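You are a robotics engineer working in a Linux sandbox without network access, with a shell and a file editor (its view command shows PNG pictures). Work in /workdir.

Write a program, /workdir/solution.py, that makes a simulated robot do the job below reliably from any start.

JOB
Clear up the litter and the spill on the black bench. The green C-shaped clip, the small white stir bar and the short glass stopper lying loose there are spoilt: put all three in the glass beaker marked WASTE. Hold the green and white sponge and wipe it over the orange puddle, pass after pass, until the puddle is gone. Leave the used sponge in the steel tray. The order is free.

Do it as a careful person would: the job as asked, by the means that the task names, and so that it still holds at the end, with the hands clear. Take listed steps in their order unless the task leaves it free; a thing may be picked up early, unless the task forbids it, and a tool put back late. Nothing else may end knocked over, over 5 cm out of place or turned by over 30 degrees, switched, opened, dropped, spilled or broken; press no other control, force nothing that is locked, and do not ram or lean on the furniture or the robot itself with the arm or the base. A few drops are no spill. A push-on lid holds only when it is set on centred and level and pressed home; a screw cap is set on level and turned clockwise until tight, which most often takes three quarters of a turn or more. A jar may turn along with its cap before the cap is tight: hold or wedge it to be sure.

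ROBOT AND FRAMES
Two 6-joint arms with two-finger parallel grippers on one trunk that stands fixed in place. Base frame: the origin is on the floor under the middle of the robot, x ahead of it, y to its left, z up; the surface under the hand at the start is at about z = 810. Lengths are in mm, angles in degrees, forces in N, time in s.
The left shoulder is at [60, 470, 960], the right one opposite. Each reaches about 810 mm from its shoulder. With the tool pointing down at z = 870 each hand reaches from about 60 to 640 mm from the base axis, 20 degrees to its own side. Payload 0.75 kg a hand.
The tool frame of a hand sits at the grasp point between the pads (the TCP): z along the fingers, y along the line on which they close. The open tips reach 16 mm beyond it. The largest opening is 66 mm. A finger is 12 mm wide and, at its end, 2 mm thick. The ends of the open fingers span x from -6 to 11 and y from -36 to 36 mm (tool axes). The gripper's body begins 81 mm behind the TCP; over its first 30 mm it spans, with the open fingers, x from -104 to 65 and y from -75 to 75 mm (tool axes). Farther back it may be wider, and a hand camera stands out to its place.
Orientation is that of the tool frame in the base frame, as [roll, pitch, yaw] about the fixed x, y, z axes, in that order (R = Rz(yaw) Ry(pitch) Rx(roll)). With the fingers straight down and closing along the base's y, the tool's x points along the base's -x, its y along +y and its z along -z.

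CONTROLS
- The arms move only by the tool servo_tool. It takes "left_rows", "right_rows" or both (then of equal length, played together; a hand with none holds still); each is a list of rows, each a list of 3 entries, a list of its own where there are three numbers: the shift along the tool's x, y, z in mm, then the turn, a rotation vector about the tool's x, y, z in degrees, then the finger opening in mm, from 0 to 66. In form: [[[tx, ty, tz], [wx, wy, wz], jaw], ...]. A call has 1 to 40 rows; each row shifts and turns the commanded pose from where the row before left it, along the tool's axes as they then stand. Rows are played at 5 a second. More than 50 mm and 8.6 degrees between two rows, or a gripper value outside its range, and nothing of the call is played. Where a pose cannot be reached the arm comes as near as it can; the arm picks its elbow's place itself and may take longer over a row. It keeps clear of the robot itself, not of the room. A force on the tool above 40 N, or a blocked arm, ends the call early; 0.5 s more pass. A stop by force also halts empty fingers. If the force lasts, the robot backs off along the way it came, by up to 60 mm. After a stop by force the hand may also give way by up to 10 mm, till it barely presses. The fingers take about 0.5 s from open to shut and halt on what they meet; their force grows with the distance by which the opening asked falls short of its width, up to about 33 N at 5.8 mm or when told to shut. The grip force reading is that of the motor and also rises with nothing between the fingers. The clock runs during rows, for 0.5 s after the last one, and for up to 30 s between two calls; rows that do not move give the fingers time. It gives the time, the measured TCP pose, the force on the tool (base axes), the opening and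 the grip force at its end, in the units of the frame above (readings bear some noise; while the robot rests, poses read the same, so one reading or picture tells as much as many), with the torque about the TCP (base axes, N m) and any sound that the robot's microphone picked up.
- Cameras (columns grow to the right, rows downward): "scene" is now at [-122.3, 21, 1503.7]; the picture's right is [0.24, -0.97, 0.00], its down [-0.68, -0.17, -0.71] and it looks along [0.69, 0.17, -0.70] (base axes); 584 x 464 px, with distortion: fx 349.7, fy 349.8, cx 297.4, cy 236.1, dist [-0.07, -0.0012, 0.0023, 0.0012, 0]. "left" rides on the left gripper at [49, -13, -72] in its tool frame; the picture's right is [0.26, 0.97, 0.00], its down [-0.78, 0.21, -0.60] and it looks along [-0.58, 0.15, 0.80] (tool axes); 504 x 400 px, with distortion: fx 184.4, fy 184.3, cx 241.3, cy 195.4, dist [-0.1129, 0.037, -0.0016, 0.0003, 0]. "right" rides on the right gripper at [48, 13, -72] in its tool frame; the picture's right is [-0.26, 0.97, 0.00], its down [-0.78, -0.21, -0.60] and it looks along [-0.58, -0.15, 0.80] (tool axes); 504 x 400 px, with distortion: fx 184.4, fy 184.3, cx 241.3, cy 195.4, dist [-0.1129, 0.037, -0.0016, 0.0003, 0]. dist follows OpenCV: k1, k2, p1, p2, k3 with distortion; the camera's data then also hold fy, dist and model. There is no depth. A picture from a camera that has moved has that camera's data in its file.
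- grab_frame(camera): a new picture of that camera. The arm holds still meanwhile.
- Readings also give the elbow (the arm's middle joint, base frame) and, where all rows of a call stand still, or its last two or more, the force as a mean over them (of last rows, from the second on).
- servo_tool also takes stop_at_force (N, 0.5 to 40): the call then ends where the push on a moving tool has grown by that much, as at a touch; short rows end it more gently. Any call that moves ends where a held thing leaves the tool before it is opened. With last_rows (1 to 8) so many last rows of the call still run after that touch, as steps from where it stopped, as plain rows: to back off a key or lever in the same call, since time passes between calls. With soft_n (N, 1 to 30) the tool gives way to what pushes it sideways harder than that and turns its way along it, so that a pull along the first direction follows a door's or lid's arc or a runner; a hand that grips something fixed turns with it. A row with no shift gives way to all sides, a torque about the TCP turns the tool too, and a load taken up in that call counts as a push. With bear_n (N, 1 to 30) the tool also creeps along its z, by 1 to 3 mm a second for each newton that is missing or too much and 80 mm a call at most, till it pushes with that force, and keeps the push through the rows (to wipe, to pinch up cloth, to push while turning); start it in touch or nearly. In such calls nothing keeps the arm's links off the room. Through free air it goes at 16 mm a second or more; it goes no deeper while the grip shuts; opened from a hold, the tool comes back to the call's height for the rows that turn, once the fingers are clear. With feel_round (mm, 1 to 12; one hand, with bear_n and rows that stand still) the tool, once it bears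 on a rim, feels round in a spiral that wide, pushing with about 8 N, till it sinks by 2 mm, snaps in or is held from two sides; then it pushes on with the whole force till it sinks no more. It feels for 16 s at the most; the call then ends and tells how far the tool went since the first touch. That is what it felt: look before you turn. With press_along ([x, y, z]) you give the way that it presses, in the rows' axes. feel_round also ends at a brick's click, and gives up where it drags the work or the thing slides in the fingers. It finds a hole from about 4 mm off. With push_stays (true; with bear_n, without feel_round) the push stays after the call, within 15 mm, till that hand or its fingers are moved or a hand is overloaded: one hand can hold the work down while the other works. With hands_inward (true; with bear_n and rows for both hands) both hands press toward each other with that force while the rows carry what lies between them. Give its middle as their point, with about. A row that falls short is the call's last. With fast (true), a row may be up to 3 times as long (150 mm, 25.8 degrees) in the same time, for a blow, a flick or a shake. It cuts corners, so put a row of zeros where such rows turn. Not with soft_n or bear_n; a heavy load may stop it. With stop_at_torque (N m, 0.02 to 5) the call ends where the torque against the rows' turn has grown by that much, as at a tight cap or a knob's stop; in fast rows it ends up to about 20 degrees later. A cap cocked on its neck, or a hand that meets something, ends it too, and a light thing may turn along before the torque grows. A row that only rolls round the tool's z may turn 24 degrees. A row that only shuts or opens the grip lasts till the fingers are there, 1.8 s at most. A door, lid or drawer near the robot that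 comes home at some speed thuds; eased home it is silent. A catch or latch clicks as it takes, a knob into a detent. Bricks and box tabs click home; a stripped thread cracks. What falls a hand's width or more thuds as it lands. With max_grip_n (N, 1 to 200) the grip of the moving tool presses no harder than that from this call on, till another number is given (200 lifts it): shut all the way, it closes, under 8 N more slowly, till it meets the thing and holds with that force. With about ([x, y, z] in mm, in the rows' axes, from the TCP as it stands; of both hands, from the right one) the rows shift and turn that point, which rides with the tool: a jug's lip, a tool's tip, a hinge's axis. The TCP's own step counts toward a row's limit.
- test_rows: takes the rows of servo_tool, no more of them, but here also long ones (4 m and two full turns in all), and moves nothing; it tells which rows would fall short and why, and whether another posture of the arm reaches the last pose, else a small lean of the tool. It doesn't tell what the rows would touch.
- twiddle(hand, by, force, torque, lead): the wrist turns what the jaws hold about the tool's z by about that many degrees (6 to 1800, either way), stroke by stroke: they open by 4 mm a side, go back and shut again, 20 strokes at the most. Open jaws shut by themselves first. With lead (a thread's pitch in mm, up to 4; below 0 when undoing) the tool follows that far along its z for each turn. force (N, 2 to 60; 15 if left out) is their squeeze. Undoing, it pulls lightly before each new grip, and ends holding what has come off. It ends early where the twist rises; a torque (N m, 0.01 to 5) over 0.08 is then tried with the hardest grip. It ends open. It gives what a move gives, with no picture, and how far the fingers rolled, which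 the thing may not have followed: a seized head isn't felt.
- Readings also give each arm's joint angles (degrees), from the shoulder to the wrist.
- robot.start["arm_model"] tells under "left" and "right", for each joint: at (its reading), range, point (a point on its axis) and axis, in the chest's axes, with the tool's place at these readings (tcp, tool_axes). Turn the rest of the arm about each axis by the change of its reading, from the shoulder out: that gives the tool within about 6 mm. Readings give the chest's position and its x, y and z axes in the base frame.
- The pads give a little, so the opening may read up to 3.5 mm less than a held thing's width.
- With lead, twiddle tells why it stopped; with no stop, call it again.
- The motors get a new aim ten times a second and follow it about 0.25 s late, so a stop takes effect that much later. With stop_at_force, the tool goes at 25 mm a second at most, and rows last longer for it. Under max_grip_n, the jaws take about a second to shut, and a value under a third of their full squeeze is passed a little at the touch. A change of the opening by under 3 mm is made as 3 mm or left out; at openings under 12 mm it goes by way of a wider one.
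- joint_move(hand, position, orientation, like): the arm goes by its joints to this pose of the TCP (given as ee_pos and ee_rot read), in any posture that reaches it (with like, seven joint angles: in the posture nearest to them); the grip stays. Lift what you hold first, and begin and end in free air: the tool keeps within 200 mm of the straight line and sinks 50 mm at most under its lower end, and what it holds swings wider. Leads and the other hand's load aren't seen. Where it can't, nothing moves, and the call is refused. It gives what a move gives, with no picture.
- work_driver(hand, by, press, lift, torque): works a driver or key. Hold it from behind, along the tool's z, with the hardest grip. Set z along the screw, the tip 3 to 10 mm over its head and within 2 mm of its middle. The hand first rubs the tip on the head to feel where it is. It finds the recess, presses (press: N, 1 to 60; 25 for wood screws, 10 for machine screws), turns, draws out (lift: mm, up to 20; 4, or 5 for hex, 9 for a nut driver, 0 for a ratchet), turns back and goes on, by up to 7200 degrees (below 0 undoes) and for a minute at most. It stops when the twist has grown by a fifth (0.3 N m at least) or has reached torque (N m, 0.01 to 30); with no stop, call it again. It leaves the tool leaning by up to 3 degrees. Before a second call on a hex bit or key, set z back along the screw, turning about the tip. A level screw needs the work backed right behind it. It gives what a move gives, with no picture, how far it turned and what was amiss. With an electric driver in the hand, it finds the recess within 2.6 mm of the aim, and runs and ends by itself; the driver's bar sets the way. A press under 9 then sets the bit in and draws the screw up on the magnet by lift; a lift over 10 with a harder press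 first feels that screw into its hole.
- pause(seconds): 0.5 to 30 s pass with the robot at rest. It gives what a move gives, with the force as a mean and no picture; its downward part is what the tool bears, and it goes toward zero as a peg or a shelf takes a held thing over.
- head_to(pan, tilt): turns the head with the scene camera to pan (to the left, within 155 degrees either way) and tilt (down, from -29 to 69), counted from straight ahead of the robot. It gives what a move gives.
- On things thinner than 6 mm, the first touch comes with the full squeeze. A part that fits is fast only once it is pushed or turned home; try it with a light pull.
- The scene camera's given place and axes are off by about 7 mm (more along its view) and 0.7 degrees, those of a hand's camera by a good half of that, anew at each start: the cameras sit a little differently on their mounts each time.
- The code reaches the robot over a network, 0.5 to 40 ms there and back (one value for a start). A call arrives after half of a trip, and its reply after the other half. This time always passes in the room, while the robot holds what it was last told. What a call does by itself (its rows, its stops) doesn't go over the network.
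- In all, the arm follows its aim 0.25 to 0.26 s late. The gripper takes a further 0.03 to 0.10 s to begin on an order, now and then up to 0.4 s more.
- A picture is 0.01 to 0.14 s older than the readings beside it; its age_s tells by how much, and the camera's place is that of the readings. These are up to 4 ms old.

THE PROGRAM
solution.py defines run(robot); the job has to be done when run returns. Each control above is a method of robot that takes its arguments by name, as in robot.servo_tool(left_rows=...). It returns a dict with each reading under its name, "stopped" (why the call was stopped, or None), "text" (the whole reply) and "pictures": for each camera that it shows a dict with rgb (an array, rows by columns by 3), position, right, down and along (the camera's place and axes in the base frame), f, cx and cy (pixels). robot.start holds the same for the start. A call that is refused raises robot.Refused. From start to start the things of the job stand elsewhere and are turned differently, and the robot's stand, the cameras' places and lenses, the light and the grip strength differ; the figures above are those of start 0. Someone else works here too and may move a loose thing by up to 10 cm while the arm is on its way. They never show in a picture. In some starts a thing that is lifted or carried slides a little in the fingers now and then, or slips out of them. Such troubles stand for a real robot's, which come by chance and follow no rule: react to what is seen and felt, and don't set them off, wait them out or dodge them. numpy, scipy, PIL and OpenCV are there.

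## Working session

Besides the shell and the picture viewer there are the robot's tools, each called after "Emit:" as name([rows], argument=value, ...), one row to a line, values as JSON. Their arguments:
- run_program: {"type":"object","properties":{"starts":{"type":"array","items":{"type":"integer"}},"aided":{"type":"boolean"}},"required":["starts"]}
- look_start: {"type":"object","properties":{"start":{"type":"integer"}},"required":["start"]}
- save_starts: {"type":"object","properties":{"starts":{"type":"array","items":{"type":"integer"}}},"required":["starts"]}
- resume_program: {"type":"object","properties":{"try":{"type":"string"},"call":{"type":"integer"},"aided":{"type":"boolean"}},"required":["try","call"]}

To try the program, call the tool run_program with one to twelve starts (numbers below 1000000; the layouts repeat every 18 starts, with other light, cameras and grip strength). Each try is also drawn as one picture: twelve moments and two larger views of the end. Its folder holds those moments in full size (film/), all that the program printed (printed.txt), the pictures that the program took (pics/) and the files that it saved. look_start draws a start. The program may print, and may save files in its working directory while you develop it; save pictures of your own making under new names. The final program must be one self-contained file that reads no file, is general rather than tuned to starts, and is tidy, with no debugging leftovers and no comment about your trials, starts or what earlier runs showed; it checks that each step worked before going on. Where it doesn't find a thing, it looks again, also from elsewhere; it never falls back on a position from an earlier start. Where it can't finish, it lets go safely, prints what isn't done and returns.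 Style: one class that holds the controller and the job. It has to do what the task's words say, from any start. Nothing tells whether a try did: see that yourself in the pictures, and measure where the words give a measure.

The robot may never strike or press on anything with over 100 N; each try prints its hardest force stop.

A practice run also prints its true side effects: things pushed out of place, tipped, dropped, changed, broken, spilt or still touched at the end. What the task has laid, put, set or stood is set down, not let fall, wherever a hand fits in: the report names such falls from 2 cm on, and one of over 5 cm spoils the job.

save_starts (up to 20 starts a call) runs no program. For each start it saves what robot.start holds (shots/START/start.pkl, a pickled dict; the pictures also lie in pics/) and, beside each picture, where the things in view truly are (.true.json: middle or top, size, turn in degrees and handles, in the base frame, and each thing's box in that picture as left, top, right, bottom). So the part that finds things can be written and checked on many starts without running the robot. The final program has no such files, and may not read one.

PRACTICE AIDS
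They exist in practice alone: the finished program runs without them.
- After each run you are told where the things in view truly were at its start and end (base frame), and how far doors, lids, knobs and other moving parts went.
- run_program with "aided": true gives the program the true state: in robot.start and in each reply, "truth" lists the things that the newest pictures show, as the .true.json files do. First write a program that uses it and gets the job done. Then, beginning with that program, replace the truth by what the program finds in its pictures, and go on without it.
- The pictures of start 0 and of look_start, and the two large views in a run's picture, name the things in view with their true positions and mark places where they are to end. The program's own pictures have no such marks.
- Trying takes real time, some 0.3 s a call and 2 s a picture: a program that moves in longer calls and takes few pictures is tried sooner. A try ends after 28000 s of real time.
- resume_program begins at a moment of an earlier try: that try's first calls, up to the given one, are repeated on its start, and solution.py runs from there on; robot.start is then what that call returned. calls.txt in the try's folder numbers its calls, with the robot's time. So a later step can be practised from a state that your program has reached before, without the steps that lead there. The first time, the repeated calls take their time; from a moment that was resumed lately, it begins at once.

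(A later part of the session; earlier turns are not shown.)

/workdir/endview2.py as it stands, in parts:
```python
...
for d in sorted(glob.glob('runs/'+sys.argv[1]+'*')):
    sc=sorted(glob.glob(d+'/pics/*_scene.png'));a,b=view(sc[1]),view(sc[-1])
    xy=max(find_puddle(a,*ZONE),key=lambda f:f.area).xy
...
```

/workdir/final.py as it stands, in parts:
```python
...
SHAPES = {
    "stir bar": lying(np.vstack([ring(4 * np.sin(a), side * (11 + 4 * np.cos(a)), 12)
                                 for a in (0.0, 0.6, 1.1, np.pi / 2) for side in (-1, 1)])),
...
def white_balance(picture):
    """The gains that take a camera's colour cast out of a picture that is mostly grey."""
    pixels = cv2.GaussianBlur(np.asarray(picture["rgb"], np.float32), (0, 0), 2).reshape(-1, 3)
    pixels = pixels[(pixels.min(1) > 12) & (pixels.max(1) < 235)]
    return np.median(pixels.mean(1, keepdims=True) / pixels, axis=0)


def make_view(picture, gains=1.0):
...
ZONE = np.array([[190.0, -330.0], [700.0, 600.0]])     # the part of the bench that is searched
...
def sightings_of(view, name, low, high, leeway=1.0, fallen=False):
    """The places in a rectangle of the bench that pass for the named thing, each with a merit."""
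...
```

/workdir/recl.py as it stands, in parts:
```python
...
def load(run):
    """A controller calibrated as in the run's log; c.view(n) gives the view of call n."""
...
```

View /workdir/my/t2.png

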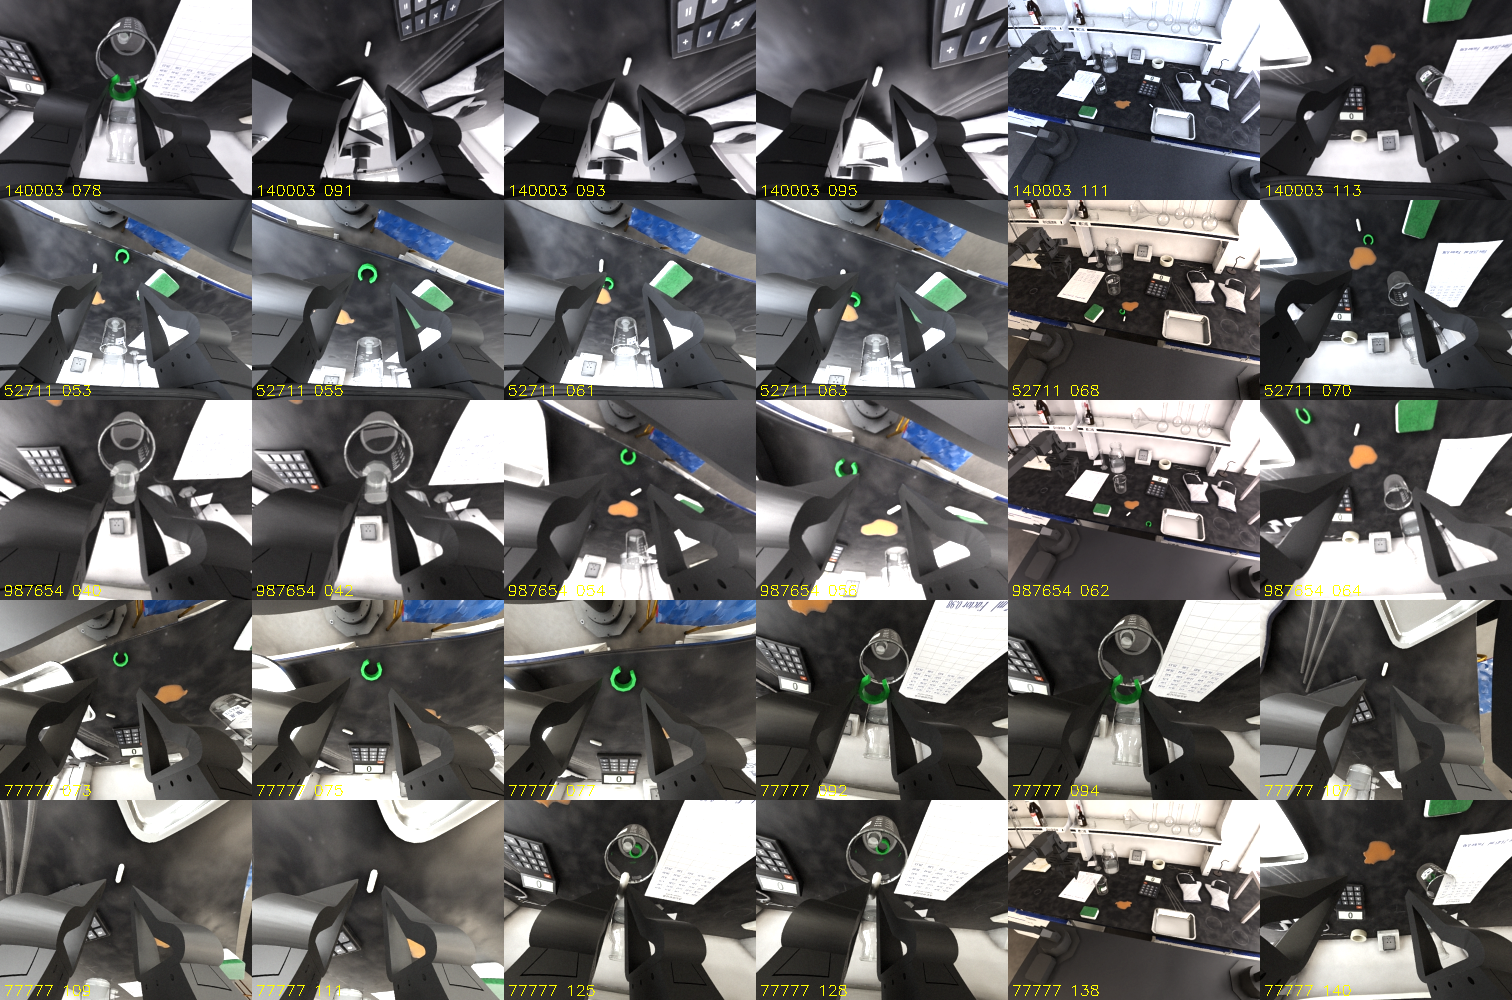

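```bash
cd /workdir && grep -n "" runs/026_start140003/calls.txt | sed -n '66,112p' | cut -d: -f2 | awk '{printf "%s:%s%s ", $1,$2,($4=="grab_frame"?"P":"")}'; echo; ls runs/026_start140003/pics | grep png | tr '\n' ' '; python3 - <<'EOF'
import sys,glob,json,cv2,numpy as np
sys.path.insert(0,'/workdir')
from final import *
def view(f):
    p=json.load(open(f[:-3]+'json'));p['rgb']=cv2.imread(f)[:,:,::-1];return make_view(p,white_balance(p))
for s,n in ((140003,'stir bar'),(77777,'clip'),(77777,'stopper'),(52711,'clip'),(987654,'clip')):
    print()
    for f in sorted(glob.glob('runs/026_start%d/pics/*scene.png'%s))[1:3]:
        print(s,n,f[-13:],[(x.xy.round(),round(x.yaw)) for x in sightings_of(view(f),n,*ZONE,leeway=2)])
rows=[]
for s,idx in ((77777,range(9,15)),(77777,range(15,21)),(140003,range(26,32))):
    fs=sorted(glob.glob('runs/026_start%d/pics/*.png'%s));r=[]
    for i in idx:
        im=cv2.resize(cv2.imread(fs[i]),(252,200),interpolation=cv2.INTER_AREA);im=np.clip(im*1.3,0,255).astype('u1')
        cv2.putText(im,'%d %s'%(s,fs[i].split('/')[-1][:3]),(3,195),0,0.5,(0,255,255),1);r.append(im)
    rows.append(np.hstack(r))
r=[]
for s in (213,214,31418,52711,77777,987654):
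    fs=sorted(glob.glob('runs/026_start%d/pics/*.png'%s))
    k=[i for i,f in enumerate(fs) if f.endswith('scene.png')][-6]
    im=np.clip(cv2.imread(fs[k-1])[10:210,115:367]*1.3,0,255).astype('u1');cv2.putText(im,'%d %s'%(s,fs[k-1].split('/')[-1][:3]),(3,195),0,0.5,(0,255,255),1);r.append(im)
rows.append(np.hstack(r))
cv2.imwrite('my/t2.png',np.vstack(rows))
EOF
```

```text
66:80.8P 67:82.2 68:83.3 69:84.2 70:85.2 71:86.5 72:88.1 73:89.0 74:93.6 75:94.6 76:95.7 77:95.8P 78:97.0 79:97.1P 80:98.2 81:98.2P 82:99.3 83:100.3 84:101.2 85:102.2 86:103.2 87:104.1 88:105.1 89:106.0 90:107.0 91:108.5 92:109.9 93:114.8 94:114.8P 95:117.0 96:117.0P 97:119.4 98:119.4P 99:123.2 100:123.2P 101:129.5 102:130.7 103:130.7P 104:131.9 105:132.0P 106:133.0 107:133.1P 108:134.1 109:135.0 110:136.0 111:136.9 112:137.9 
000_left.png 000_right.png 000_scene.png 005_left.png 007_left.png 009_scene.png 011_left.png 013_left.png 016_left.png 019_left.png 022_left.png 025_left.png 027_left.png 041_left.png 044_left.png 057_left.png 059_left.png 061_left.png 076_left.png 078_left.png 091_left.png 093_left.png 095_left.png 111_scene.png 113_left.png 115_left.png 118_left.png 122_left.png 124_left.png 126_left.png 142_left.png 144_left.png 154_scene.png 156_left.png 158_left.png 160_left.png 163_left.png 166_left.png 168_left.png 171_left.png 185_left.png 194_scene.png 243_scene.png 245_scene.png 247_scene.png 255_left.png 261_scene.png 263_left.png 265_left.png 267_left.png 269_left.png 
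140003 stir bar 009_scene.png [(array([215., 292.]), -85), (array([425.,  40.]), 49)]
140003 stir bar 111_scene.png [(array([215., 290.]), -85), (array([425.,  40.]), 49)]

77777 clip 009_scene.png [(array([265., 117.]), 151)]
77777 clip 138_scene.png []

77777 stopper 009_scene.png [(array([277.,  51.]), -175)]
77777 stopper 138_scene.png [(array([198., 274.]), -135)]

52711 clip 009_scene.png [(array([250., 230.]), -2)]
52711 clip 068_scene.png [(array([346., 199.]), -9)]

987654 clip 009_scene.png [(array([252., 105.]), 174)]
987654 clip 062_scene.png [(array([281.,  33.]), 175)]
```

View /workdir/my/t2.png

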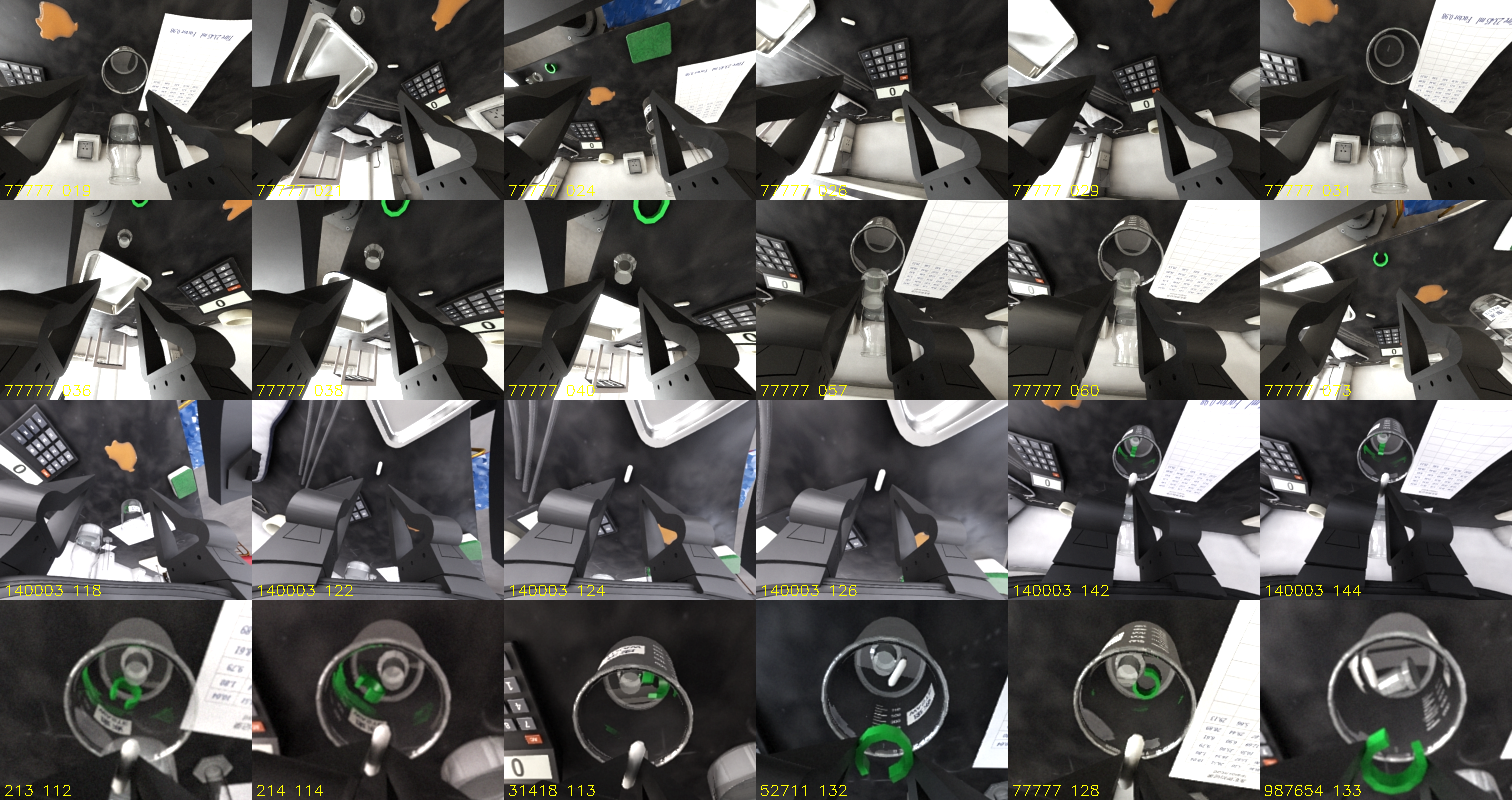

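```bash
cd /workdir && cmp solution.py final.py && cmp solution.py runs/025_start200/solution.py && cmp solution.py runs/026_start987654/solution.py && echo same && grep -c "^class " solution.py && grep -nE "open\(|pickle|truth|imwrite|development" solution.py; cat runs/02[56]_*/printed.txt | sort | uniq -c
```

```text
same
1
     24 All done.
```

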